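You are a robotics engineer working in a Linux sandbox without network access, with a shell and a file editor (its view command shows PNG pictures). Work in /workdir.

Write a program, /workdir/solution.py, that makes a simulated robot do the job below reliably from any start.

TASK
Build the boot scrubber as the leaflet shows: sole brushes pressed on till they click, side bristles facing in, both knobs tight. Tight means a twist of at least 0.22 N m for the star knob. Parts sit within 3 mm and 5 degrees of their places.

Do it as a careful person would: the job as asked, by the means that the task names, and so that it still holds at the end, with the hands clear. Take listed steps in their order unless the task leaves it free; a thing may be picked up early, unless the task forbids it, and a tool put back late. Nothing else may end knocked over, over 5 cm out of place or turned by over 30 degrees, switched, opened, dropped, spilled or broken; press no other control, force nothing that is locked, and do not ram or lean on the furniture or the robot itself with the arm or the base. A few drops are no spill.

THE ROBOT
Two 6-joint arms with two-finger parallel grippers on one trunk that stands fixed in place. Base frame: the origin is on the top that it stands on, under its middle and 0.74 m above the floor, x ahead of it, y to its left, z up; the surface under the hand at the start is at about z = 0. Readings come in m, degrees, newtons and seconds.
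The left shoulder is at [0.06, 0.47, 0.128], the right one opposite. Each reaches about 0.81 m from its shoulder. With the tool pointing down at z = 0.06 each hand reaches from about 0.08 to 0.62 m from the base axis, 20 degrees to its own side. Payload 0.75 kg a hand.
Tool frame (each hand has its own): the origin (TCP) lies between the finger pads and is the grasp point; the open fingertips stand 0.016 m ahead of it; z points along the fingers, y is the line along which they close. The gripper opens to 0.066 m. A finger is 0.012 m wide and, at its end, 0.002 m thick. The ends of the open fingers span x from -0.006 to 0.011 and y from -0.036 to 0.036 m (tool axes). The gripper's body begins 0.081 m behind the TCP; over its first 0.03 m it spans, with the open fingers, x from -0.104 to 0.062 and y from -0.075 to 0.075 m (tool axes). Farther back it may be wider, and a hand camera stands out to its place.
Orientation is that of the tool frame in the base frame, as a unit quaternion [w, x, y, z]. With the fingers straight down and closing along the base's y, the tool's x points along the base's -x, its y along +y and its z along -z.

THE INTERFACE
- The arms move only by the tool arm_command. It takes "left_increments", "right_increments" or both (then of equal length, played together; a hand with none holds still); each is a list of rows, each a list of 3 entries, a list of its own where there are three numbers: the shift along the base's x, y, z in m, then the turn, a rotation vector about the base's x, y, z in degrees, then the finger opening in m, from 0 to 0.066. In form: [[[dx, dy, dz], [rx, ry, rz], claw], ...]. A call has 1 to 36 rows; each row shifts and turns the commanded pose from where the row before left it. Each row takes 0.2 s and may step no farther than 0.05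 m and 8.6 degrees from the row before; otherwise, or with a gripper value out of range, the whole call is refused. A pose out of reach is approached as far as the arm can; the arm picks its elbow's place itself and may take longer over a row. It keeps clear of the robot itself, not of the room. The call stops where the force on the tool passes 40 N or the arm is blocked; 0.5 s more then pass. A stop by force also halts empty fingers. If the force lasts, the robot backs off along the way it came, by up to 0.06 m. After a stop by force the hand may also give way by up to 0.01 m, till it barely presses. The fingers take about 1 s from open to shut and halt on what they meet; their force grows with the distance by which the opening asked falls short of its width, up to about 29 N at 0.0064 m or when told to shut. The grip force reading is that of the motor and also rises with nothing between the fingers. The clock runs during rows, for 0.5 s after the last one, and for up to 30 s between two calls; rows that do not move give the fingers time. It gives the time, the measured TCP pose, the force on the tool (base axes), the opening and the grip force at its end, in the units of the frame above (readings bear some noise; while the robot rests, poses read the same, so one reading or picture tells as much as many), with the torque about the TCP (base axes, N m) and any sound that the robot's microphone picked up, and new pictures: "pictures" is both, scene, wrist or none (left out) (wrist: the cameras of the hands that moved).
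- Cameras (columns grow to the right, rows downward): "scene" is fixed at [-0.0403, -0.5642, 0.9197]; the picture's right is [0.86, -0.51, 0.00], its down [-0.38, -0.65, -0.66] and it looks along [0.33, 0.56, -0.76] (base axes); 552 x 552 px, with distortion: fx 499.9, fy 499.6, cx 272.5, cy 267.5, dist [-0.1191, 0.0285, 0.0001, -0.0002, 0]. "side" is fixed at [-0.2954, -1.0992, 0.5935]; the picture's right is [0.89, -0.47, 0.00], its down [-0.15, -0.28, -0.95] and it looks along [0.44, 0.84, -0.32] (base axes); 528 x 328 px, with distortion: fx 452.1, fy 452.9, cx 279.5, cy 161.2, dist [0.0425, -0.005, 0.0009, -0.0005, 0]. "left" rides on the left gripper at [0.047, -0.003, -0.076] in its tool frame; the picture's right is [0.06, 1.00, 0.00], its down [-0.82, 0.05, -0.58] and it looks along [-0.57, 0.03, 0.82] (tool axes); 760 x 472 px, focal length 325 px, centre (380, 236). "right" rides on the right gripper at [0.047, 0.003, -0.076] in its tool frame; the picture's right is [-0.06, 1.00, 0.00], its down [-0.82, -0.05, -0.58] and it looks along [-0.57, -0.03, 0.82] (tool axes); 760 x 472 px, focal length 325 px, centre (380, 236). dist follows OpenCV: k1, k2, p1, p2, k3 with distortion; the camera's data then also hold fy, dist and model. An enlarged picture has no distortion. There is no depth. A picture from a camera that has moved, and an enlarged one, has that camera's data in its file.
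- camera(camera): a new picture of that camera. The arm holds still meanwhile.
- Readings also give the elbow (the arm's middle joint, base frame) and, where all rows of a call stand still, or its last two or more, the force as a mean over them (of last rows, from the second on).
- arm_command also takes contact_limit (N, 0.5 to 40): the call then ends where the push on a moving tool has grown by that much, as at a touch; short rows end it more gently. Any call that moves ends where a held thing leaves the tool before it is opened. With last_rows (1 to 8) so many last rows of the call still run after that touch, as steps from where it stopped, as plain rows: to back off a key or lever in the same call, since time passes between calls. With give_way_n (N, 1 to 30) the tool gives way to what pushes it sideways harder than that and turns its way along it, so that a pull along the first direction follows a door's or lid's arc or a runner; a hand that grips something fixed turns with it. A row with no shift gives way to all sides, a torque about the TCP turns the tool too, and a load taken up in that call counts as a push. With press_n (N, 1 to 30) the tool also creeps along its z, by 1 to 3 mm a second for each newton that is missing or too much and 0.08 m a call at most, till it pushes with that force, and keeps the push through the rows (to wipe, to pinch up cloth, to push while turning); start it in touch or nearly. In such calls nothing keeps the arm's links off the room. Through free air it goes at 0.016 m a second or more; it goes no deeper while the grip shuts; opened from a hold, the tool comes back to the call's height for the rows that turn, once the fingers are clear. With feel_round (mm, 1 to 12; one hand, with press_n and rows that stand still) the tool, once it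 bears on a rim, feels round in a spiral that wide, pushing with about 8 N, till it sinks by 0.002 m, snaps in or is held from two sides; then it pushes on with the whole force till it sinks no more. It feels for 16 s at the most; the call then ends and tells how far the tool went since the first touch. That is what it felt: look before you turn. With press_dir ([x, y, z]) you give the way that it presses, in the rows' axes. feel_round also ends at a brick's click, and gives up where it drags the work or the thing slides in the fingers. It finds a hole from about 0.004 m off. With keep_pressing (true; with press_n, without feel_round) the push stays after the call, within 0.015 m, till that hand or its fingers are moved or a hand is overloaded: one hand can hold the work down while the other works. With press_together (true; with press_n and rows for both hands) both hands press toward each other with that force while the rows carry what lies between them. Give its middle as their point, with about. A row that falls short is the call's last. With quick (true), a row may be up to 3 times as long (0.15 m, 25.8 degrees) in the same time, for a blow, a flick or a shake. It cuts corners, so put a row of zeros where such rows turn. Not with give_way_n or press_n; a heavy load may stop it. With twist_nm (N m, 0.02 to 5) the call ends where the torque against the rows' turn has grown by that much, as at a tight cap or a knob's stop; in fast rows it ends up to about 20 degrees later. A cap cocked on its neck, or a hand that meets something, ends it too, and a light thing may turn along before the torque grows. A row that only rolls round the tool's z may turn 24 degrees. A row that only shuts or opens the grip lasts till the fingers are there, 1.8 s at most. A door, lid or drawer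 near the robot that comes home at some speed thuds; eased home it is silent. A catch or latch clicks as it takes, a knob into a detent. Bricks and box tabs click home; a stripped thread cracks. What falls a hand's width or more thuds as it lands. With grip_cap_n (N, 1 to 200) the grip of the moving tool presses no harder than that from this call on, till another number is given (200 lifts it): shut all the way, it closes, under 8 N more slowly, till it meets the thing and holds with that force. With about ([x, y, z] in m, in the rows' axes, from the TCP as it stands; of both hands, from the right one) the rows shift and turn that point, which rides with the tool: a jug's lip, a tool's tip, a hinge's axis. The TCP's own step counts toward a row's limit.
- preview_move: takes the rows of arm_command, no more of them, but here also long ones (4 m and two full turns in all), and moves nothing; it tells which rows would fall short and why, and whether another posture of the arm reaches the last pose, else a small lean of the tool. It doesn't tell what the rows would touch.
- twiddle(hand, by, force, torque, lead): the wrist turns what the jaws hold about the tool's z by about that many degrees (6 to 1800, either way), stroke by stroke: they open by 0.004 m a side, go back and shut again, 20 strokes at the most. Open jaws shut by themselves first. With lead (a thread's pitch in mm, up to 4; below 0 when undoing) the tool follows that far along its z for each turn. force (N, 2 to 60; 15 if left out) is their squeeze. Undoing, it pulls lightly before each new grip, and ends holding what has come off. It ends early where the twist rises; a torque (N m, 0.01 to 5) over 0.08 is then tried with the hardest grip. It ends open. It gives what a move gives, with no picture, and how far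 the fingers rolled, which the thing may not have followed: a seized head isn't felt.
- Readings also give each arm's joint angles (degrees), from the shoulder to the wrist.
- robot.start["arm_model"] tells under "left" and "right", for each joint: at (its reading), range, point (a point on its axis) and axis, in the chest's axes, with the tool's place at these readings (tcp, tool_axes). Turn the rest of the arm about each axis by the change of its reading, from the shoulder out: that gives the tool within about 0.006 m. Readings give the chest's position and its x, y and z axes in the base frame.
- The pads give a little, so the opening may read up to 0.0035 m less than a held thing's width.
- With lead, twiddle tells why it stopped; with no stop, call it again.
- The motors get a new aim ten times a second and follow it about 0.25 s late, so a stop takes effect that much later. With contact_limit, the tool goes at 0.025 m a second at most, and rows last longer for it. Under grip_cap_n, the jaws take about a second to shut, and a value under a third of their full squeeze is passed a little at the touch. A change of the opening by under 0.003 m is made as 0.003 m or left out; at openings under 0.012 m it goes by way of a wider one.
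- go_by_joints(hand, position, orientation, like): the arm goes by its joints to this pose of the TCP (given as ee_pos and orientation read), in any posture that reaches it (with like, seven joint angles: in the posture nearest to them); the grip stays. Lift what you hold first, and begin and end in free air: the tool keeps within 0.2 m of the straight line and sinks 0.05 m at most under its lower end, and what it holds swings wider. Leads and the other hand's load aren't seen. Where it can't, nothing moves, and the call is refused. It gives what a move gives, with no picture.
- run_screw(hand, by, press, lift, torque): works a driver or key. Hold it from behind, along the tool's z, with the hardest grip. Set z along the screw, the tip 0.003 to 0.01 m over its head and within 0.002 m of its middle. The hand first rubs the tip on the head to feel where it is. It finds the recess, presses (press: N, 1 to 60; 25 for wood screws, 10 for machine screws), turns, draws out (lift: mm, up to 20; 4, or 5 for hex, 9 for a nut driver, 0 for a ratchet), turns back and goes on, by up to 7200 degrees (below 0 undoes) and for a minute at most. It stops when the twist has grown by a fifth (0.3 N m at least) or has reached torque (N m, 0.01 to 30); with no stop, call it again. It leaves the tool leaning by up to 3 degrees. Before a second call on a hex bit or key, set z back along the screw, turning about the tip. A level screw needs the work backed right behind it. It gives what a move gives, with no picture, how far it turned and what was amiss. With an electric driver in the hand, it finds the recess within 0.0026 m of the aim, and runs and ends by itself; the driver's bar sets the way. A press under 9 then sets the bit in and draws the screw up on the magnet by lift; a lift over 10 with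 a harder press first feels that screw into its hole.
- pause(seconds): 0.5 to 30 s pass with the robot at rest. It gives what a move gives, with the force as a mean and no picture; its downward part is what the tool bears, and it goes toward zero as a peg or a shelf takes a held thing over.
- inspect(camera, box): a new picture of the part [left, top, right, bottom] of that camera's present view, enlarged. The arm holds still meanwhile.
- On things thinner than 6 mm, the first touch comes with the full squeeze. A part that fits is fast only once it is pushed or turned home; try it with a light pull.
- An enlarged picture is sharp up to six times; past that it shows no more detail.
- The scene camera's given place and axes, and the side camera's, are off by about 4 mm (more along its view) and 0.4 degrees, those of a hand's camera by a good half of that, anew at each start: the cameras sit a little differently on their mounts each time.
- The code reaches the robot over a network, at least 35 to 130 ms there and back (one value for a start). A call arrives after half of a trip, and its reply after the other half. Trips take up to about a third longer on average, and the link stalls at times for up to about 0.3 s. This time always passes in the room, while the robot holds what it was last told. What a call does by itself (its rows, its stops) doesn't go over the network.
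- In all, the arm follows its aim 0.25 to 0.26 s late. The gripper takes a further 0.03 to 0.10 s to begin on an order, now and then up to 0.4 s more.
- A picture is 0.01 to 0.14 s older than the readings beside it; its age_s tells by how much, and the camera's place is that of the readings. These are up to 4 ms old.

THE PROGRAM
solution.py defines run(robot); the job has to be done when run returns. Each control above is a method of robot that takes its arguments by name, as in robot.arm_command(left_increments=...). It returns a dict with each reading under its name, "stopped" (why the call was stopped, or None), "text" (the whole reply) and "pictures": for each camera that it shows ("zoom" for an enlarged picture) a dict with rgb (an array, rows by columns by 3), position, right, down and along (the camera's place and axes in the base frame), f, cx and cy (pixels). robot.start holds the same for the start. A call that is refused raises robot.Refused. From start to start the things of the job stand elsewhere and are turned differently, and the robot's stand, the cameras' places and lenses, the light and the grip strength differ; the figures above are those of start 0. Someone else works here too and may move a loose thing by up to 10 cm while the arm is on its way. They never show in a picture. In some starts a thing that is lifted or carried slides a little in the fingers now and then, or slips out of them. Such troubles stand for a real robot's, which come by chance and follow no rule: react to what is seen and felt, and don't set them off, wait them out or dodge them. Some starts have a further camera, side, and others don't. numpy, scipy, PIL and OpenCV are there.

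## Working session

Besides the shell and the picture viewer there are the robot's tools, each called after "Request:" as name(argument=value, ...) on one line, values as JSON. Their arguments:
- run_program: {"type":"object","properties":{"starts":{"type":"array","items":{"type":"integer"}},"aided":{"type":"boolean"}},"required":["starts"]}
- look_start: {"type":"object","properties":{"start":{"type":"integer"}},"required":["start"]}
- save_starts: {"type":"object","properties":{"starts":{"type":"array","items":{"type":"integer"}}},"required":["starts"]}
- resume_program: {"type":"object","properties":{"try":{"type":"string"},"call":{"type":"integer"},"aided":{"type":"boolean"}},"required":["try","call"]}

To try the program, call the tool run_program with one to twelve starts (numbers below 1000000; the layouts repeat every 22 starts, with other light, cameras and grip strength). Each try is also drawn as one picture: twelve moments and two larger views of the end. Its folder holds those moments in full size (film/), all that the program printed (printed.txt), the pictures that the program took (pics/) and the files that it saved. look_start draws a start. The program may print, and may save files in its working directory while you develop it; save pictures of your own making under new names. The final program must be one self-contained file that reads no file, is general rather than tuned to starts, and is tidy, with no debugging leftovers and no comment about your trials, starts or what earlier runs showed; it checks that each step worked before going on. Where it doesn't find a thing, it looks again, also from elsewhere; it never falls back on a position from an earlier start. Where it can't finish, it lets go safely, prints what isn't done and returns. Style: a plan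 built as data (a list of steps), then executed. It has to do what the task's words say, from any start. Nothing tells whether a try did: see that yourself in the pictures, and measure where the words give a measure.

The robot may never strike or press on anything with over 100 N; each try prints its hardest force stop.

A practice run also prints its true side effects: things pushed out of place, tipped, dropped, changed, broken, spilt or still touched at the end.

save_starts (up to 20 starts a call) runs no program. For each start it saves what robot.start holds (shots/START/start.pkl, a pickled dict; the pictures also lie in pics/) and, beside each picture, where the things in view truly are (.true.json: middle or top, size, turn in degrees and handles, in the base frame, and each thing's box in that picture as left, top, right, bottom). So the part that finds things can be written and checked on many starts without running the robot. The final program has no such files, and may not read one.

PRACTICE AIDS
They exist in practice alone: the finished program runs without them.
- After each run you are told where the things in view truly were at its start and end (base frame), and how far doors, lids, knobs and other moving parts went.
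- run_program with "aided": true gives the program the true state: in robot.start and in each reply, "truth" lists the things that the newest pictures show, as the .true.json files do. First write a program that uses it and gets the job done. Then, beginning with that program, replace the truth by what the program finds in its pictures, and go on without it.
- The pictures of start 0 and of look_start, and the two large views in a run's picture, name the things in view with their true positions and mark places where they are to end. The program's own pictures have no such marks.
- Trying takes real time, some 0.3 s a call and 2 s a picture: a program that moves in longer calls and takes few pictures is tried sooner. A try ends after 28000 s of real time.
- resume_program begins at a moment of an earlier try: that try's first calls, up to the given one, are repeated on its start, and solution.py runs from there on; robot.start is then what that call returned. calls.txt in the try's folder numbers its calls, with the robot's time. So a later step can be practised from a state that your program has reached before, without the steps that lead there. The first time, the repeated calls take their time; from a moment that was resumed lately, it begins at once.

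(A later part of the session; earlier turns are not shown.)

```bash
cd /workdir; cat src/e_arm.py
```

```text
# ---------------------------------------------------------------- one arm

WIDE, STILL, ROLL = 0.066, np.zeros(6), np.eye(6)[5]
EASY_LOW, EASY_HIGH = np.array([-120, -75, 27, -115, 18, -168]), np.array([120, 66, 165, 115, 121, 168])
USUAL_PLAY = np.array([0.1, 0.8, 0.35, 0.1, 0.2, 0.1])


class Setback(Exception):
    """A move or a check went wrong; the step may be tried afresh."""


def between(a, b, share):
    return nudged(a, share * offset(b, a))


class Arm:
    """Moves one arm by its true pose: the readings are put right by the calibration, the joints' play is taken up."""

    def __init__(self, robot, side):
        self.robot, self.side = robot, side
        model = robot.start["arm_model"][side]
        self.linkage = Linkage(np.add(robot.start["chest position"], model["point"][1]))
        self.zeros, self.mount, self.clicks = np.zeros(6), np.eye(4), 0
        self.absorb(robot.start)
        self.claw, self.aim, self.lag, self.play = WIDE, self.q.copy(), np.zeros(6), USUAL_PLAY
        picture = robot.start["pictures"][side]
        self.lens, self.white = inv(self.reading) @ camera_pose(picture), table_colour(picture)
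        self.optics = picture
        self.sightings, self.load, self.in_step = [], None, False

    def absorb(self, reply):
        def read(name):
            return reply[f"{self.side}_{name}"]
        w, x, y, z = read("orientation")
        self.reading = pose(read("ee_pos"), Rotation.from_quat([x, y, z, w]).as_matrix())
        self.q = np.delete(read("joint angles"), 2)
        exact = self.linkage.joints(self.reading, self.q)
        if exact is not None and np.abs(exact - self.q).max() < 0.5:
            self.q = exact
        self.opening, self.twist = read("opening"), -self.reading[:3, 2] @ read("moment")
        heard = str(reply.get("heard"))
        self.clicks += heard.count("snap") - heard.count("pop")
        self.force = np.array(read("ft_force"))  #D
        return reply

    def truly(self, q, reading, zeros=None):
        """The true pose of something on the hand, from its pose as read."""
        return self.linkage.tool(q + (self.zeros if zeros is None else zeros)) @ inv(self.linkage.tool(q)) @ reading

    @property
    def tool(self):
        return self.truly(self.q, self.reading)

    @property
    def joints(self):
        return self.q + self.zeros

    def body(self, q=None, opening=None):
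        upper, fore, tool = self.linkage.links(self.joints if q is None else q)
        return [(BASE, pose(self.linkage.shoulder)), (UPPER_LINK, upper), (FORE_LINK, fore),
                *hand(self.tool if q is None else tool, self.opening if opening is None else opening)]

    def reach(self, tool):
        """Joint angles for a pose, well inside the arm's range; None if there are none."""
        q = self.linkage.joints(tool)
        return q if q is not None and (q > EASY_LOW).all() and (q < EASY_HIGH).all() else None

    def allows(self, tool, opening):
        """Whether the robot, which keeps the hand well away from its own base, would take the tool to a pose."""
        offside = (self.linkage.shoulder - tool[:3, 3]) * (1, 1, 0)
        if np.linalg.norm(offside) > 0.2:
            return True
        aim = pose(0.002 * unit(offside)) @ self.linkage.tool(self.reach(tool) - self.zeros + self.lag)
        row = offset(aim, self.linkage.tool(self.aim))
        reply = self.robot.preview_move(**{f"{self.side}_increments": [[row[:3].tolist(), np.degrees(row[3:]).tolist(), opening]]})
        note("preview", tool, opening, reply["text"][-110:])  #D
        return "no clear posture" not in reply["text"]

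    @staticmethod
    def strain(q):
        """How near a posture is to the ends of the arm's range: 0 for not at all."""
        return float((ramp(np.minimum(q - EASY_LOW, EASY_HIGH - q), 25, 0) ** 2).sum())

    def line(self, target, pace):
        """Joint angles along the straight way to a pose, a row for each pace, slowing down at the end."""
        q, origin, way = self.joints, self.tool, []
        distance, angle = apart(target, origin)
        count = int(max(distance / pace, angle / min(6.0, pace * 400))) + 1
        for k in range(1, count + 1):
            q = self.linkage.joints(between(origin, target, np.sin(np.pi / 2 * k / count)), q)
            if q is None or (q < JOINT_LOW).any() or (q > JOINT_HIGH).any():
                raise Setback("a pose is out of reach")
            way.append(q)
        return way

    def sweep(self, start, end):
        """Joint angles evenly from one posture to another, slowing down at the end."""
        length = max(np.abs(end - start).max() / 7, apart(self.linkage.tool(start), self.linkage.tool(end))[0] / 0.04)
        return [start + (end - start) * np.sin(np.pi / 2 * share) for share in np.linspace(0, 1, int(1.4 * length) + 3)[1:]]

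    def command(self, rows, **options):
        for start in range(0, len(rows), 36):
            part = [[row[:3].tolist(), np.degrees(row[3:]).tolist(), self.claw] for row in rows[start:start + 36]]
            reply = self.absorb(self.robot.arm_command(**{f"{self.side}_increments": part}, **options))
            if "out of reach" in reply["text"]:
                reply["stopped"] = reply["stopped"] or "a pose is out of reach"
            if reply["stopped"] or "press_n" in options:
                self.aim, self.in_step = self.q + self.lag, False
            if reply["stopped"]:
                break
        return reply

    def get_in_step(self):
        """Sets the robot's commanded pose outright, in free air: after a stop or a press it is only roughly known."""
        if not self.in_step:
            aim = self.q + self.lag
            tool = self.linkage.tool(aim)
            try:
                self.absorb(self.robot.go_by_joints(hand=self.side, position=tool[:3, 3].tolist(), like=np.insert(aim, 2, 0).tolist(),
                                                    orientation=np.roll(Rotation.from_matrix(tool[:3, :3]).as_quat(), 1).tolist()))
                note("in step", aim - self.q)  #D
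                self.aim, self.in_step = aim, True
            except self.robot.Refused:
                note("REFUSED in step")  #D
                pass

    def aim_at(self, aim):
        """The rows that take the joints' aim to a new one."""
        row = offset(self.linkage.tool(aim), self.linkage.tool(self.aim))
        count = int(max(np.linalg.norm(row[:3]) / 0.049, np.degrees(np.linalg.norm(row[3:])) / 8.5)) + 1
        self.aim = aim
        return [row / count] * count

    def follow(self, way, free=True, **options):
        """Runs through true joint angles, one row each. Each joint is led by its lag, and by its play the way it turns.

        After a free move, one that touches nothing, the lag is learnt anew.
        """
        origin, last, rows, sense = self.q, self.q, [], np.zeros(6)
        for q in way:
            step = q - self.zeros - last
            step[np.abs(step) < np.where(step * sense > 0, 0, 0.06 + self.play / 5)] = 0
            last, sense = last + step, np.where(step == 0, sense, np.sign(step))
            slack = np.clip(self.aim - last - self.lag, -self.play, self.play)
            rows += self.aim_at(last + self.lag + np.where(sense == 0, slack, sense * self.play))
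        reply = self.command(rows + [STILL] * 2, **options)
        if free and self.in_step:
            lead = self.aim - self.q
            lag = np.where(sense != 0, lead - sense * self.play, np.clip(self.lag, lead - self.play, lead + self.play))
            self.lag = self.lag + (lag - self.lag) * (0.9 if np.abs(last - origin).max() > 10 else 0.4)
        return reply

    def measure_play(self):
        """Rocks all joints to and fro a little."""
        middle, leads = self.joints, []
        for side in (1, -1, 1):
            self.run(self.sweep(self.joints, middle + side * np.array([1.5, 1.5, -1.5, 2, 2, 2])))
            leads.append(self.aim - self.q)
        self.play = 0.3 * USUAL_PLAY + 0.3 * np.abs((leads[0] + leads[2]) / 2 - leads[1])
        self.lag = (leads[1] + leads[2]) / 2
        note("play", self.side, self.play, leads[0] - leads[2])  #D

    def run(self, way, **options):
        reply = self.follow(way, **options)
        if reply["stopped"]:
            raise Setback(f"the {self.side} arm was stopped: {reply['stopped']}")

    def go(self, target, pace=0.02, **options):
        self.run(self.line(target, pace), **options)

    def close_in(self, target, way, distances, **options):
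        """Comes to a pose along a direction in stages, each of which makes up for the last one's miss."""
        for distance in distances:
            self.go(pose(-distance * MM * way) @ target, 0.005, **options)

    def relax(self):
        """Stops pressing on what the tool touches."""
        self.follow([self.joints], free=False)

    def press(self, force, rows=(STILL,) * 10, **options):
        """Pushes straight down with this force."""
        return self.command(list(rows), press_n=force, press_dir=[0, 0, -1], **options)

    @property
    def wound(self):
        """The wrist's roll in degrees, rising the way that a screw is tightened."""
        return self.q[5] * self.linkage.mirror

    def roll(self, degrees, **options):
        """Turns the wrist alone, the way that a screw is tightened."""
        count = int(abs(degrees) / 8) + 1
        row = np.r_[0, 0, 0, self.linkage.tool(self.aim)[:3, 2] * np.radians(degrees / count)]
        self.aim = self.aim + ROLL * degrees * self.linkage.mirror
        return self.command([row] * count + [STILL] * 2, **options)

    def centre_on(self, q):
        """Aims all joints but the roll at a posture with no lead for their play, which a rolling wrist shakes out."""
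        self.command(self.aim_at(np.where(ROLL, self.aim, q - self.zeros + self.lag)))

    def fingers(self, opening, **options):
        self.claw = float(np.clip(opening, 0, WIDE))
        return self.command([STILL] * 3, **options)


def calibrate(arms, landmark):
    """Solves for the arms' joint zeros and camera seats from their sightings of a landmark; gives its pose."""
    landmark = shift(*landmark[:2, 3]) @ turn(Z, heading(landmark[:3, 0]))
    doubts = np.r_[spread((30, 30, 0.5), (0.1, 0.1, 5)), np.tile(np.r_[1.2, 0.6, 0.6, 3, 3, 3, spread(2.5, 0.25)], len(arms))]

    def misses(x):
        values, out = x * doubts, [x]
        place = nudged(landmark, values[:6])
        for arm, own in zip(arms, values[6:].reshape(-1, 12)):
            mount = nudged(np.eye(4), own[6:])
            out += [weight @ offset(arm.truly(q, camera, own[:6]) @ mount @ seen, place)
                    for q, camera, seen, weight in arm.sightings]
        return np.concatenate(out)

    values = least_squares(misses, np.zeros(len(doubts)), loss="soft_l1", f_scale=2.0, xtol=1e-4).x * doubts
    for arm, own in zip(arms, values[6:].reshape(-1, 12)):
        arm.zeros, arm.mount = own[:6], nudged(np.eye(4), own[6:])
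    return nudged(landmark, values[:6])
```

```bash
cd /workdir; cat src/f_bench.py
```

```text
# ---------------------------------------------------------------- what stands where

CALIBRATION_VIEWS = {
    "left": [(0, 78, 0.30), (80, 80, 0.27), (140, 82, 0.27), (-10, 50, 0.30), (-90, 75, 0.28), (-150, 80, 0.27), (-40, 85, 0.25)],
    "right": [(0, 60, 0.30), (-40, 55, 0.30), (30, 55, 0.30), (-10, 35, 0.33), (60, 60, 0.30), (10, 42, 0.28)]}
TOUR = [("left", (0.24, 0.42)), ("left", (0.48, 0.42)), ("left", (0.42, 0.10)), ("right", (0.20, -0.16)), ("right", (0.40, -0.14))]
HUBS = {"left": shift(0.32, 0.36, 0.28) @ DOWN, "right": shift(0.28, -0.50, 0.32) @ DOWN}
PARKED = {"left": HUBS["left"], "right": shift(0.10, -0.90, 0.27) @ turn(Z, -85) @ DOWN}


class Thing:
    def __init__(self, kind):
        self.kind, self.place, self.seat, self.views, self.tries, self.laid = kind, None, None, [], 0, False

    @property
    def fitted(self):
        return self.seat is not None

    @property
    def middle(self):
        return carry(self.place, self.kind.shape.middle)


def first(options):
    return next((option for option in options if option is not None), None)


def zoom_box(picture, camera, points):
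    """The part of a camera's picture that holds these points."""
    matrix = np.array([[picture["f"], 0, picture["cx"]], [0, picture["f"], picture["cy"]], [0, 0, 1]], float)
    local = carry(inv(camera), points)
    local[:, :2] = np.clip(local[:, :2] / np.maximum(local[:, 2:], 0.01), -1.2, 1.2)
    local[:, 2] = 1
    pixels = cv2.projectPoints(local, np.zeros(3), np.zeros(3), matrix, np.array(picture.get("dist", [0] * 5), float))[0][:, 0]
    size = np.array(picture["rgb"].shape[1::-1])
    half = np.minimum(size * max(1 / 6, (np.ptp(pixels, axis=0) / size).max()), size) / 2
    middle = np.clip((pixels.min(0) + pixels.max(0)) / 2, half, size - half)
    return [int(v) for v in (*(middle - half), *(middle + half))]


def around(point, radius):
    return point + radius * np.vstack([np.eye(3), -np.eye(3)])


class Bench:
    """Keeps track of the things on the table by looking, and moves the arms clear of them."""

    def __init__(self, robot):
        self.robot = robot
        self.arms = {side: Arm(robot, side) for side in ("left", "right")}
        self.left, self.right = self.arms.values()
        self.scene = robot.start["pictures"]["scene"]
        self.scene_camera, self.scene_white = camera_pose(self.scene), table_colour(self.scene)
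        self.last_overview, self.chance, self.setbacks = [], np.random.default_rng(0), 0
        self.room = [(shape, np.eye(4)) for shape in (TABLE, WALL_AND_POLE, NEXT_WORKPLACE)]
        self.frame, self.board, self.holder = Thing(FRAME), Thing(BOARD), Thing(HOLDER)
        self.parts = [Thing(kind) for kind in (YELLOW_SOLE, SIDE_BRUSH, SIDE_BRUSH, BLACK_SOLE, BLACK_SOLE, KNOB, KNOB, BAR)]

    def standing(self, but=()):
        return [thing for thing in (self.frame, self.board, self.holder, *self.parts) if thing.place is not None and thing not in but]

    def soles(self):
        return [part for part in self.parts if part.fitted and part.kind in (YELLOW_SOLE, BLACK_SOLE)]

    def shapes(self, but=()):
        return [(thing.kind.shape, thing.place) for thing in self.standing(but)]

    # ---- pictures

    def masked(self, view, margin):
        return view.without(self.left.body() + self.right.body() + self.room[2:], margin)

    def scene_view(self, points):
        box = zoom_box(self.scene, camera_pose(self.scene), points)
        picture = self.robot.inspect(camera="scene", box=box)["pictures"]["zoom"]
        camera = self.scene_camera @ inv(camera_pose(self.scene)) @ camera_pose(picture)
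        return self.masked(View(picture, camera, self.scene_white, (0.3, 0.03)), 5)

    def overview(self):
        """The work area in two halves, from the scene camera."""
        xs, (low, high) = WORK_AREA
        self.last_overview = [self.scene_view(np.array([(x, y, 0.03) for x in xs for y in ys])) for ys in ((0.15, high), (low, 0.22))]
        return self.last_overview

    def hand_view(self, arm, points=None):
        camera = arm.tool @ arm.lens @ arm.mount
        if points is None:
            picture = self.robot.camera(camera=arm.side)["pictures"][arm.side]
        else:
            picture = self.robot.inspect(camera=arm.side, box=zoom_box(arm.optics, camera, points))["pictures"]["zoom"]
        margin = int((4 if arm.sightings else 14) * picture["f"] / arm.optics["f"])
        return self.masked(View(picture, camera, arm.white, (0.5, 0.12)), margin)

    def viewpoint(self, arm, target, azimuth, elevation, distance, spin=0):
        """Joint angles from which the hand's camera sees the target above the fingertips; None if there are none."""
        sight = (turn(Z, azimuth) @ turn(Y, elevation))[:3, 0]
        tool = turn(sight, spin) @ turn(Z, azimuth) @ turn(Y, elevation + 16 - 90) @ DOWN
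        tool[:3, 3] = target - distance * sight - tool[:3, :3] @ arm.lens[:3, 3]
        return arm.reach(tool)

    def try_travel(self, arm, q):
        """Takes the open hand to a posture if it is safe there and on the way."""
        arm.get_in_step()
        way = self.route(arm, q, WIDE, 12) if q is not None and self.clearance(arm, q, WIDE) > 0.02 else None
        if way:
            arm.claw = WIDE
            arm.run(way)
        return bool(way)

    def look(self, arm, target, distance, azimuths, elevation=62):
        """Views of a point from the hand's camera, as nearly in these directions as the arm can."""
        views, azimuths = [], list(azimuths)
        self.make_room(arm)
        while azimuths:
            options = [(q, azimuth, 2 * abs(aside) + 5 * abs(higher) + 1000 * farther + 40 * arm.strain(q))
                       for azimuth in azimuths for aside in (0, -25, 25, -55, 55) for higher in (0, 12, -12, 24)
                       for farther in (0, 0.06) for spin in range(0, 360, 45) if elevation + higher <= 90
                       for q in [self.viewpoint(arm, target, azimuth + aside, elevation + higher, distance + farther, spin)]
                       if q is not None]
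            options.sort(key=lambda option: option[2] + np.abs(option[0] - arm.joints).max() / 2)
            reached = first(azimuth for q, azimuth, _ in options[:150] if self.try_travel(arm, q))
            if reached is None:
                break
            azimuths.remove(reached)
            views.append(self.hand_view(arm))
        return views

    def tour(self):
        views = []
        for side, (x, y) in TOUR:
            arm, point = self.arms[side], np.array([x, y, 0.02])
            views += self.look(arm, point, 0.3, [heading(point - arm.linkage.shoulder)], 72)
        self.park(self.right)
        return views

    # ---- finding things

    @staticmethod
    def resting_fits(kind, views, fresh, others, area, tries):
        """Fits of a thing lying as it does by itself, each with how far it is from doing so, in mm and degrees."""
        step = max(kind.shape.radius / 10, 0.005)
        spots, level = grid(*area, step), kind.rests[0][0] @ pose(kind.key) @ at(z=4)
        signs = [pick(v.paints[kind.paint] * (1 - v.blind), v.project(spots + level[:3, 3]), cv2.BORDER_CONSTANT) for v in fresh]
        spots = spots[np.max(signs, axis=0) > 0.6]
        for rest, period in kind.rests if len(spots) else ():
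            poses = [turn(Z, yaw) @ at(z=4 if kind.fitting else 0) @ rest for yaw in range(0, period, 12)]
            scores = cover(kind.shape, poses, spots, fresh, kind.halo)
            for _ in range(tries):
                k, i = np.unravel_index(scores.argmax(), scores.shape)
                if scores[k, i] <= 0:
                    break
                guess = sharpen(kind.shape, pose(spots[i]) @ poses[k], fresh, step, kind.halo)
                reaches = (25, 10, 5, 2.5) if kind is BOARD else (10, 5, 2.5, 1.2)
                fit = Fit(kind.shape, guess, views, kind.doubt(guess), others, reaches, guess @ inv(rest))
                afloat = max(0, abs(carry(fit.place, kind.shape.corners)[:, 2].min() / MM - 4) - 7)
                yield fit, afloat + max(0, np.degrees(np.arccos(min(1, fit.place[2, :3] @ rest[2, :3]))) - 7)
                alike = np.abs((np.arange(len(poses)) - k) * 12 % period - period / 2) > period / 2 - 40
                scores[np.ix_(alike, np.linalg.norm(spots - spots[i], axis=1) < 0.04)] = 0

    def tumbled_fits(self, kind, views, others, area):
        """Fits of a thing lying any way up, and perhaps on other things."""
        for guess in Surplus(kind.shape, kind.paint, views, others + self.room[:2]).search(area, self.chance):
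            fit = Fit(kind.shape, guess, views, (6, 6), others, (6, 3, 1.5))
            fit = Fit(kind.shape, fit.place, views, (6, 6), others)
            if fit.quality > 0.55 and carry(fit.place, kind.shape.corners)[:, 2].min() > -0.008:
                yield fit, 3

    def hunt(self, kind, views, area, but=(), tries=3):
        """The likeliest pose of a thing of this kind within the area, other than those known; None if there is none."""
        known = [thing for thing in self.standing(but)
                 if kind.paint in (thing.kind.paint, WOOD) or {kind.paint, thing.kind.paint} == {BLACK, PLASTIC}]
        fresh = [view.without([(thing.kind.shape, thing.place) for thing in known], 2) for view in views]
        others, found = self.shapes(but), []
        fits = list(self.resting_fits(kind, views, fresh, others, area, tries))
        if self.setbacks and kind.fitting:
            fits += self.tumbled_fits(kind, views, others, area)
        for fit, afloat in fits:
            share, seen = agreement(kind.shape, fit.place, fresh, kind.paint, others)
            hole, hole_seen = agreement(kind.shape, fit.place, fresh, HOLE, others)
            shown = cover(kind.shape, [fit.place], np.zeros((1, 3)), fresh)[0, 0] / kind.shape.radius ** 2 / max(seen, 1)
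            merit = 2.5 * fit.quality + share + min(seen, 1) + shown / 2 + (hole - 0.5) * min(hole_seen, 1) / 2 - afloat / 15
            note("  cand", kind.name, fit.place, fit.quality, share, seen, shown, hole, hole_seen, afloat, merit)  #D
            if fit.quality > 0.35 and share > 0.65 and seen > 0.4:
                found.append((merit, fit.place))
        return max(found, key=lambda f: f[0])[1] if found else None

    def hunt_bar(self, bar, views, area):
        """The pose of the bar, fallen somewhere or else standing in its holder; None if it is neither."""
        place = self.hunt(FALLEN_BAR, views, area, (bar,)) if self.setbacks else None
        if place is not None:
            return place if place[2, 2] > 0 else place @ OTHER_EDGE_UP
        place = self.hunt(HELD_BAR, views, area, (bar, self.holder), 6)
        if place is not None:
            self.holder.place = shift(z=-place[2, 3]) @ place
            return self.holder.place @ at(z=8)
        return None

    def seek(self, thing, views, area=WORK_AREA):
        """Looks for a thing in these views and notes where it is."""
        thing.place = self.hunt_bar(thing, views, area) if thing.kind is BAR else self.hunt(thing.kind, views, area, (thing,))
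        note("seek", thing.kind.name, thing.place)  #D
        return thing.place is not None

    def take_stock(self, views):
        """Forgets the loose parts that aren't where they were, and looks for all that are missing."""
        for thing in self.parts:
            if thing.place is not None and not thing.fitted:
                shown = self.holder if thing.kind is BAR and self.holder.place is not None else thing
                share, seen = agreement(shown.kind.shape, shown.place, views, shown.kind.paint, self.shapes((thing, shown)))
                if seen > 0.3 and share < 0.6:
                    thing.place = None
        for thing in (*self.parts[:-1], self.board, self.parts[-1]):
            if thing.place is None:
                self.seek(thing, views, (WORK_AREA[0], (self.frame.place[1, 3] + 0.1, WORK_AREA[1][1])) if thing is self.board else WORK_AREA)

    def find_leaflet(self):
        """Finds the leaflet by its coloured print, to keep clear of it and not to take its pictures for things."""
        del self.room[3:]
        spots, slope = grid(*LEAFLET_AREA, 0.002), turn(Y, -60)
        view = self.scene_view(np.vstack([carry(slope, LEAFLET.corners) + spot for spot in spots[[0, -1]]]))
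        scores = cover(LEAFLET_PRINT, [slope], spots, [view])[0]
        self.room.append((LEAFLET, pose(spots[scores.argmax()]) @ slope))
        note("leaflet", self.room[-1][1], scores.max() * 1e6)  #D

    def sight_frame(self, arm):
        """Takes the frame in the hand's camera as one more sighting for the calibration."""
        view, guess = self.hand_view(arm), self.frame.place
        view.slack = (0.01, 0.001)
        for step in (0.012,) if arm.sightings else (0.03, 0.012):
            guess = sharpen(FRAME.shape, guess, [view], step)
        fit = Fit(FRAME.shape, guess, [view], (20, 5), reaches=(20, 10, 5, 2.5))
        note("sight", arm.side, fit.quality, offset(fit.place, self.frame.place) * 1000)  #D
        if fit.quality > 0.5:
            weight = np.linalg.cholesky(np.linalg.inv(fit.covariance + np.diag(spread(0.4, 0.15) ** 2))).T
            arm.sightings.append((arm.q, arm.reading @ arm.lens, inv(view.camera) @ fit.place, weight))
            self.frame.place = calibrate(list(self.arms.values()), self.frame.place)

    def get_bearings(self):
        """Finds the frame, calibrates both arms and the scene camera on it, and finds the parts."""
        self.park(self.right)
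        self.find_leaflet()
        if not self.seek(self.frame, self.overview()) and not self.seek(self.frame, self.tour()):
            raise Setback("the frame wasn't found")
        found = self.frame.place
        for arm in self.arms.values():
            arm.sightings = []
        for arm in (self.right, self.left):
            middle = self.frame.place[:3, 3]
            for azimuth, elevation, distance in CALIBRATION_VIEWS[arm.side]:
                if self.try_travel(arm, self.viewpoint(arm, middle, heading(middle - arm.linkage.shoulder) + azimuth, elevation, distance)):
                    self.sight_frame(arm)
            if len(arm.sightings) < 3:
                raise Setback(f"the {arm.side} hand's camera didn't show the frame")
            arm.measure_play()
            self.park(arm)
        view = self.scene_view(carry(self.frame.place, FRAME.shape.corners))
        still = Fit(FRAME.shape, found, [view], FRAME.doubt(found))
        note("still", still.quality, e6(still.place, found))  #D
        if still.quality < 0.3 or apart(still.place, found)[0] > 0.008:
            raise Setback("the frame has moved")
        view.slack = (0.01, 0.001)
        seen = Fit(FRAME.shape, sharpen(FRAME.shape, self.frame.place, [view], 0.012), [view], (10, 0.6))
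        fit = Fit(FRAME.shape, self.frame.place, [view.seen_from(self.frame.place @ inv(seen.place) @ view.camera, (6, 0.4))],
                  (0.01, 0.001), reaches=(2.5, 1.2))
        note("scene", seen.quality, fit.quality, offset(fit.cameras[0], view.camera) * 1000)  #D
        if fit.quality > 0.4:
            self.scene_camera = fit.cameras[0] @ inv(view.camera) @ self.scene_camera
        self.find_leaflet()
        self.take_stock(self.tour() + self.overview())

    # ---- moving about

    def clearance(self, arm, q, opening, but=(), load=None):
        """The least gap between the arm in this posture, with its load, and all else."""
        body = arm.body(q, opening)
        if load is not None:
            body.append((load[0].kind.shape, body[3][1] @ load[1]))
            but = (*but, load[0])
        links, rest = (np.vstack([carry(place, shape.probes) for shape, place in part]) for part in (body[1:3], body[3:]))
        other = self.right if arm is self.left else self.left
        points = np.vstack([links, rest])
        return min([shape.gap(place, points) for shape, place in self.room + self.shapes(but) + other.body()] +
                   [BASE_BERTH.gap(body[0][1], rest), UPPER_LINK.gap(body[1][1], rest)])

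    def route(self, arm, q, opening, effort):
        """A way to a posture that keeps clear of everything, found within so many tries; None if none is."""
        start, hub = arm.joints, arm.reach(HUBS[arm.side])

        def gap(posture):
            return self.clearance(arm, posture, max(opening, arm.opening), load=arm.load)

        ends = [(arm.linkage.tool(posture), gap(posture) - MM) for posture in (start, q)]

        def safe(posture):
            tool = arm.linkage.tool(posture)
            return gap(posture) > min(0.015, *(least + 0.1 * apart(tool, end)[0] for end, least in ends))

        @functools.cache
        def clear(i, j):
            way = [stops[i], *arm.sweep(stops[i], stops[j])]
            postures = [posture for a, b in itertools.pairwise(way) for posture in ((a + b) / 2, b)]
            return all(safe(posture) for posture in self.chance.permutation(postures))

        def drawn_back(tool):
            inward = unit((arm.linkage.shoulder - tool[:3, 3]) * (1, 1, 0))
            return [arm.reach(pose(up * Z + back * inward) @ tool) for up in (0.03, 0.07, 0.12) for back in (0, 0.06, 0.14)]

        stops = [start, q]
        if clear(0, 1):
            return arm.sweep(start, q)
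        blends = self.chance.dirichlet((0.6, 0.6, 0.6), effort) @ [start, q, hub] + self.chance.normal(0, 10, (effort, 6))
        spare = [hub, *drawn_back(ends[0][0]), *drawn_back(ends[1][0]), *np.clip(blends, EASY_LOW, EASY_HIGH)]
        stops += [posture for posture in spare if posture is not None and safe(posture)]
        lengths = np.abs(np.array(stops)[:, None] - stops) @ (1, 1, 1, 0.5, 0.5, 0.2) + 20
        for _ in range(effort):
            path, after = [0], dijkstra(lengths, indices=1, return_predecessors=True)[1]
            while path[-1] not in (1, -9999):
                path.append(after[path[-1]])
            if path[-1] != 1:
                break
            blocked = first(leg for leg in itertools.pairwise(path) if not clear(*leg))
            if blocked is None:
                note("route", len(path), _)  #D
                return [posture for i, j in itertools.pairwise(path) for posture in arm.sweep(stops[i], stops[j])]
            lengths[blocked] = lengths[blocked[::-1]] = np.inf
        return None

    def travel(self, arm, q, opening=None):
        arm.get_in_step()
        opening = arm.claw if opening is None else opening
        way = None if q is None else self.route(arm, q, opening, 20) or self.route(arm, q, opening, 120)
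        if way is None:
            note("noway", arm.side, arm.joints, q); keep(self, q=q)  #D
            raise Setback("there is no clear way")
        arm.claw = opening
        arm.run(way)

    def park(self, arm):
        if apart(arm.tool, PARKED[arm.side])[0] > 0.03:
            self.travel(arm, arm.reach(PARKED[arm.side]))

    def make_room(self, arm):
        self.park(self.right if arm is self.left else self.left)
```

```bash
cd /workdir; cat src/g_work.py
```

```text
# ---------------------------------------------------------------- picking up and setting down

LIFT, CELL, STEEPEST = 0.06, 0.005, -0.45
IN_HAND_DOUBT = (4, 0.5, 1), (0.5, 4, 0.5)


class Move:
    """An arm, a grip, the openings for taking and letting go, and where the thing goes; source is where it was taken."""

    def __init__(self, arm, grip, taking, leaving, target):
        self.arm, self.grip, self.taking, self.leaving, self.target, self.source = arm, grip, taking, leaving, target, None


def raised(place, height):
    return pose(height * Z) @ place


class Handler(Bench):
    """Finds, picks up, turns and sets down the loose parts."""

    def stance(self, arm, tool, thing, rise):
        """The cost of working at this pose of the tool, with room to back off and to rise; None if out of reach."""
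        if tool[2, 2] > STEEPEST:
            return None
        postures = []
        for place in (tool, tool @ thing.kind.back_off, raised(tool, rise)):
            postures.append(arm.reach(place))
            if postures[-1] is None or np.abs(postures[-1] - postures[0]).max() > 45:
                return None
        return 2 * max(arm.strain(q) for q in postures) + abs(postures[0][3]) / 60

    def leeway(self, arm, tool, thing, openings, rise):
        """The first of these openings that is clear of all else at this pose, and a cost for a close shave; None if none is."""
        away, gaps = (tool @ thing.kind.back_off, raised(tool, rise)), []
        if any(self.clearance(arm, arm.reach(place), openings[-1], (thing,)) < 0.006 for place in away):
            return None
        for k, opening in enumerate(openings):
            gaps.append((min(0.008, self.clearance(arm, arm.reach(tool), opening, (thing,))) - k * MM, k))
            if gaps[-1][0] >= 0.004:
                break
        gap, k = max(gaps)
        if gap + k * MM < 0.0015 or not all(arm.allows(place, openings[k]) for place in (tool, *away)):
            return None
        return openings[k], (0.008 - gap) / 0.003

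    def plan(self, thing, place, grips, targets, rise, accept=lambda target: True, lift=LIFT):
        """The cheapest move of a thing from a pose to one of the (target, cost) pairs; None if there is none."""
        picks = [(grip.cost + at_pick, arm, grip) for arm in self.arms.values() for grip in grips
                 for at_pick in [self.stance(arm, place @ grip.tool, thing, lift)] if at_pick is not None]
        accepted = functools.cache(lambda k: accept(targets[k][0]))
        best, limit, least = None, np.inf, min(extra for _, extra in targets)
        for at_pick, arm, grip in sorted(picks, key=lambda option: option[0]):
            wide, narrow = ([min(WIDE, width + spare * MM) for spare in spares]
                            for width, spares in ((grip.gape, (22, 15, 9)), (grip.width, (11, 7))))
            taking = at_pick + least < limit and self.leeway(arm, place @ grip.tool, thing, wide, lift)
            if not taking:
                continue
            posture = arm.reach(place @ grip.tool)
            options = [(at_pick + taking[1] + extra + at_target + np.abs(arm.reach(target @ grip.held) - posture).max() / 200, k)
                       for k, (target, extra) in enumerate(targets)
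                       for at_target in [self.stance(arm, target @ grip.held, thing, rise)] if at_target is not None]
            for cost, k in sorted(options):
                target = targets[k][0]
                leaving = cost < limit and self.leeway(arm, target @ grip.held, thing, narrow, rise)
                if leaving and cost + leaving[1] < limit + 0.5 and accepted(k):
                    best, limit = Move(arm, grip, taking[0], leaving[0], target), cost + leaving[1] - 0.5
        if rise == 0.04 or sys._getframe(1).f_code.co_name != "leads_on": note("plan", thing.kind.name, len(picks), *([round(limit, 1), best.arm.side, fmt(best.grip.tool), fmt(best.target), best.taking, best.leaving] if best else []))  #D
        return best

    def levels(self):
        """The flat tops that things can stand on: the pose of each, its half sizes and its paint."""
        levels = [(np.eye(4), (1, 1), STEEL), (self.frame.place @ at(z=PLATE_TOP), (0.127, 0.102), GREEN)]
        if self.board.place is not None:
            levels.append((self.board.place @ at(z=BOARD_TOP), (0.082, 0.117), WOOD))
        if len(self.soles()) == 3:
            levels.append((self.frame.place @ at(0, ROW_Y, PLATE_TOP + SOLE_TOP), (0.064, 0.072), None))
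        return levels

    def ground(self, thing):
        """Measures a thing anew as standing on the level under it, if it was seen within a few mm of that or below."""
        kind, corners = thing.kind, carry(thing.place, thing.kind.shape.corners)
        heights = np.sort(corners[:, 2])
        footing = (corners[corners[:, 2] < heights[0] + 0.003] + thing.middle) / 2
        level = max(place[2, 3] for place, half, _ in self.levels() if (np.abs(carry(inv(place), footing)[:, :2]) < half).all(1).any())
        flat = heights[3] - heights[0] < 0.003
        if heights[0] < (level + 0.0045 if flat else 0):
            guess = raised(thing.place, level - heights[:4].mean() if flat else -heights[0])
            thing.place = Fit(kind.shape, guess, thing.views, kind.doubt(guess, 0.2), self.shapes((thing,)), (5, 2.5, 1.2)).place
        note("ground", level, heights[:4] * 1000, thing.place)  #D

    def level_places(self, thing, views):
        """For each level that things can be set on: its height, and maps of where it is and of the room above it."""
        cells = grid(*WORK_AREA, CELL)
        size = len(np.unique(cells[:, 1])), len(np.unique(cells[:, 0]))
        shapes = self.shapes((thing,)) + self.room[1:] + [arm.body()[0] for arm in self.arms.values()]
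        for place, half, paint in self.levels():
            height = place[2, 3]
            points = cells + height * Z
            ground, right, seen = (np.abs(carry(inv(place), points)[:, :2]) < half).all(1), 0, 0
            for view in views if paint is not None else ():
                eye, pixels = view.camera[:3, 3], view.project(points)
                shown = view.shows(pixels) & (cast(self.shapes(), eye, points + 0.003 * Z - eye)[0] > 1)
                right, seen = right + shown * pick(view.paints[paint], pixels), seen + shown
            free = np.pad(np.ones(np.subtract(size, 2), np.uint8), 1)
            for corners in (carry(where, solid.corners) for shape, where in shapes for solid in shape.solids):
                if corners[:, 2].max() > height + 0.004 and corners[:, 2].min() < height + 0.07:
                    cv2.fillConvexPoly(free, cv2.convexHull(np.int32(((corners - cells[0])[:, :2] / CELL).round())), 0)
            ground = cv2.medianBlur(np.float32(ground & (right >= 0.5 * seen)).reshape(size), 3)
            yield height, ground, cv2.distanceTransform(free, cv2.DIST_L2, 5) * CELL

    def free_places(self, thing, rests, levels):
        """Poses in which a thing could be set down, each with a cost, the cheapest first."""
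        spots, found = grid(*WORK_AREA, 3 * CELL), []
        for (height, ground, room), yaw in itertools.product(levels, range(0, 360, 15)):
            for rest in rests:
                place = turn(Z, yaw) @ rest
                low, high = (extreme(carry(rest, thing.kind.shape.corners), axis=0) for extreme in (np.min, np.max))
                outline = np.array([(x, y, 0) for x in np.linspace(low[0], high[0], 5) for y in np.linspace(low[1], high[1], 9)])
                middle = outline.mean(0)
                whole, core = (((spots - spots[0])[:, None] + carry(turn(Z, yaw), middle + (outline - middle) * scale))[..., :2] / CELL
                               for scale in (1, 0.8))
                gaps = pick(room, whole, cv2.BORDER_CONSTANT).min(1)
                good = np.flatnonzero((pick(ground, core, cv2.BORDER_CONSTANT).min(1) > 0.5) & (gaps > 0.009))
                costs = 0.03 / gaps[good] + np.linalg.norm(spots[good] - thing.middle, axis=1) + self.chance.random(len(good))
                found += [(pose(spots[i] + height * Z) @ place, cost) for i, cost in zip(good, costs)]
        return sorted(found, key=lambda option: option[1])

    def stagings(self, thing):
        """Grips, each lot with a batch of places to set a thing down at, the most useful first."""
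        kind = thing.kind
        if kind is BAR:
            yield kind.rough, [(self.frame.place @ at(0, ROW_Y + way * 63, PLATE_TOP + SOLE_TOP) @ turn(Z, yaw) @ rest, 0)
                               for way in (-1, 1) for yaw in (0, 180) for rest, _ in kind.rests]
            return
        levels = list(self.level_places(thing, thing.views + self.last_overview))
        as_it_lies = [kind.lying(pose(rotation=thing.place[:3, :3]))]
        for stage, grips in [*((stage, kind.grips) for stage in kind.stages), (as_it_lies, kind.grips + kind.rough)]:
            grips = [grip for grip in grips
                     if any(self.stance(arm, thing.place @ grip.tool, thing, LIFT) is not None for arm in self.arms.values())]
            steepness = [min([(rest @ grip.held)[2, 2] for grip in grips], default=0) for rest in stage]
            rests = [stage[k] for k in np.argsort(steepness) if steepness[k] < STEEPEST]
            for start in range(0, len(rests), 3):
                places = self.free_places(thing, rests[start:start + 3], levels)
                note("stage", len(rests), len(places))  #D
                for count in (150, 600) if places else ():
                    yield grips, places[:count // 3] + places[count // 3::len(places) // count + 1]

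    def plan_stage(self, thing, goals, rise):
        """A move that sets a thing down where, and in a way that, it is nearer to being fitted; None if there is none."""
        kind = thing.kind

        def leads_on(target):
            place = kind.settled(target)
            if kind is BAR or any(place[2, :3] @ (rest @ twin)[2, :3] > 0.99 for rest in kind.stages[0] for twin in kind.twins):
                return self.plan(thing, place, kind.fitting, goals, rise) is not None
            return self.plan(thing, place, kind.grips, [(place, 0)], 0) is not None

        return first(self.plan(thing, thing.place, grips, places, 0.04, leads_on) for grips, places in self.stagings(thing))

    def set_down(self, move):
        arm, (thing, hold) = move.arm, move.arm.load
        tool = move.target @ inv(hold)
        self.travel(arm, arm.reach(raised(tool, 0.04)))
        self.check_grip(move)
        arm.close_in(tool, -Z, (20, 9))
        for height in (2, -2, -5):
            arm.close_in(tool, -Z, (height,), free=False)
            note("set", height, e6(arm.tool, tool), arm.force)  #D
            if offset(arm.tool, tool)[2] > (height + 2.5) * MM:
                break
        arm.relax()
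        self.let_go(move)
        thing.place = thing.kind.settled(thing.place)

    def nearest_arm(self, thing):
        return min(self.arms.values(), key=lambda arm: np.linalg.norm(thing.middle - arm.linkage.shoulder) - 0.05 * (arm is self.left))

    def look_round(self, thing, arm, elevation=62):
        """Views of a thing from two opposite sides."""
        if thing.kind is KNOB:
            distance, across = 0.2, heading(thing.middle - arm.linkage.shoulder) + 90
        else:
            distance, across = 0.27, heading(thing.place[:3, 0 if thing.kind is BAR else 1]) + 90
        across += self.chance.uniform(-40, 40) * (self.setbacks > 0)
        return self.look(arm, thing.middle, distance, (across, across + 180), elevation)

    def on_frame(self, thing):
        return (np.abs(carry(inv(self.frame.place), thing.middle)[:2]) < FRAME.shape.box[1][:2]).all()

    def still_perched(self, thing):
        """Whether a thing that was left on the frame or on another part is still there; measures it anew if so."""
        shape, others = thing.kind.shape, self.shapes((thing,))
        if not self.on_frame(thing) or (thing.kind is not BAR and carry(thing.place, shape.corners)[:, 2].min() < 0.015):
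            return False
        fit = Fit(shape, sharpen(shape, thing.place, thing.views, 0.008), thing.views, (5, 5), others)
        note("perched", fit.quality, fit.place)  #D
        thing.place = fit.place
        return fit.quality > 0.4 and agreement(shape, fit.place, thing.views, thing.kind.paint, others)[0] > 0.6

    def examine(self, thing):
        """Looks closely at a thing, and all round if it isn't where it was."""
        for attempt in range(3):
            if thing.place is None:
                self.take_stock(self.overview() + (self.tour() if attempt else []))
            if thing.place is not None:
                middle, thing.views = thing.middle, self.look_round(thing, self.nearest_arm(thing))
                area = [(v - 0.05, v + 0.05) for v in middle[:2]]
                found = thing.views and (thing.laid and self.still_perched(thing) or self.seek(thing, thing.views, area))
                snap(thing.kind.name[:5], thing.views, [(thing.kind.shape, thing.place)] if found else [], middle)  #D
                if found:
                    return self.ground(thing)
                thing.place, thing.laid = None, False
        raise Setback(f"the {thing.kind.name} wasn't found")

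    def grasp(self, thing, move):
        """Checks from just above that the thing is still there, and grips it."""
        arm, kind = move.arm, thing.kind
        self.make_room(arm)
        self.travel(arm, arm.reach(thing.place @ move.grip.tool @ kind.back_off), WIDE)
        views = [self.hand_view(arm)] + [view.seen_from(view.camera, (1.5, 0.3)) for view in thing.views]
        fit = Fit(kind.shape, thing.place, views, kind.doubt(thing.place, 0.3), self.shapes((thing,)), (6, 3, 1.5))
        note("pre", fit.place, fit.qualities, e6(fit.place, thing.place))  #D
        snap("pre", views[:1], [(kind.shape, fit.place)])  #D
        if fit.qualities[0] < 0.3:
            thing.place = None
            raise Setback(f"the {kind.name} has moved")
        thing.place, tool = fit.place, fit.place @ move.grip.tool
        arm.claw = move.taking
        arm.close_in(tool, tool[:3, 2], kind.back_off[2, 3] / MM * np.array([-0.73, -0.53]))
        arm.close_in(tool, tool[:3, 2], (-3 if kind is BAR else 0,), free=False, contact_limit=20)
        miss = offset(inv(tool) @ arm.tool, np.eye(4))
        note("at grip", miss * 1000, arm.force)  #D
        if np.linalg.norm(miss[:3]) > 0.006:
            raise Setback(f"the fingers didn't get round the {kind.name}")
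        arm.fingers(0)
        note("shut", arm.opening, move.grip.width, arm.force, e6(arm.tool, tool))  #D
        return inv(move.grip.held @ shift(miss[0], 0, miss[2]))

    def take(self, thing, move):
        arm = move.arm
        arm.load = thing, self.grasp(thing, move)
        self.last_move, move.source, thing.laid = move, arm.tool @ arm.load[1], False
        self.check_grip(move)
        arm.go(raised(arm.tool, LIFT), 0.012)
        thing.place = None
        note("lifted", arm.opening, arm.force)  #D
        self.check_grip(move)

    @staticmethod
    def check_grip(move):
        if not max(0.0008, move.grip.width - 0.009) < move.arm.opening < move.grip.width + 0.005:
            raise Setback("the part isn't held as it should be")

    @staticmethod
    def let_go(move):
        arm, (thing, hold) = move.arm, move.arm.load
        thing.place, thing.laid, arm.load = arm.tool @ hold, True, None
        arm.fingers(move.leaving)
        note("let go", thing.place, arm.force, arm.clicks)  #D
        arm.go(arm.tool @ thing.kind.back_off, 0.01)

    def check_frame(self):
        """Makes sure by the scene camera where the frame is, and with it what is fitted to it."""
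        view = self.scene_view(carry(self.frame.place, FRAME.shape.corners))
        fit = Fit(FRAME.shape, self.frame.place, [view], ((5, 5, 0.1), (0.05, 0.05, 2)), self.shapes((self.frame,)))
        note("frame", fit.quality, e6(fit.place, self.frame.place))  #D
        if fit.quality > 0.4:
            self.frame.place = fit.place
        else:
            was = self.frame.place
            if not self.seek(self.frame, self.overview()):
                self.frame.place = was
                raise Setback("the frame wasn't found")
        for thing in self.parts:
            if thing.fitted:
                thing.place = self.frame.place @ thing.seat

    def measure(self, thing, guess, views, doubt, axes, more=()):
        """Fits the frame and a part near it to views by a hand and one by the scene camera, all as the first view has them.

        more: further views of the frame alone, from nearly the same posture as the first.
        """
        shape, others = thing.kind.shape, self.shapes((self.frame, thing))
        views = [*views, self.scene_view(np.vstack([carry(self.frame.place, FRAME.shape.corners), carry(guess, shape.corners)]))]
        bare = [view.without([(shape, guess)], 6).seen_from(view.camera, (2, 0.2) if k else (0.01, 0.001)) for k, view in enumerate(views)]
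        frame = Fit(FRAME.shape, self.frame.place, bare + [view.seen_from(view.camera, (0.3, 0.05)) for view in more],
                    ((3, 3, 1), (0.3, 0.3, 1)), others, (6, 3, 1.5))
        views = [view.seen_from(frame.cameras[k], (0.3, 0.01) if k else (0.5, 0.05)) for k, view in enumerate(views)]
        part = Fit(shape, guess, views, doubt, others + [(FRAME.shape, frame.place)], axes=axes)
        note("measure", frame.qualities, e6(frame.place, self.frame.place), part.qualities, e6(inv(axes) @ part.place, inv(axes) @ guess))  #D
        snap("hover", [v.seen_from(c) for v, c in zip(views, part.cameras)], [(shape, part.place), (FRAME.shape, frame.place)])  #D
        if frame.quality < 0.3:
            raise Setback("the frame has moved")
        return frame, part

    def line_up(self, move, seat, rise):
        """Holds the part over its seat, measures it and the frame there, and gives the tool's pose that seats it."""
        arm, (thing, hold) = move.arm, move.arm.load
        self.check_frame()
        hover, more = raised(self.frame.place @ seat, rise) @ inv(hold), []
        higher = first(q for height in (0.07, 0.04) for q in [arm.reach(raised(hover, height))]
                       if q is not None and self.clearance(arm, q, arm.opening, load=arm.load) > 0.012)
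        if higher is not None:
            self.travel(arm, higher)
            more = [self.hand_view(arm).without([(thing.kind.shape, arm.tool @ hold)], 6)]
        self.travel(arm, arm.reach(hover))
        self.check_grip(move)
        frame, part = self.measure(thing, arm.tool @ hold, [self.hand_view(arm)], IN_HAND_DOUBT, arm.tool, more)
        arm.load = thing, inv(arm.tool) @ part.place
        return frame.place @ seat @ inv(arm.load[1])
```

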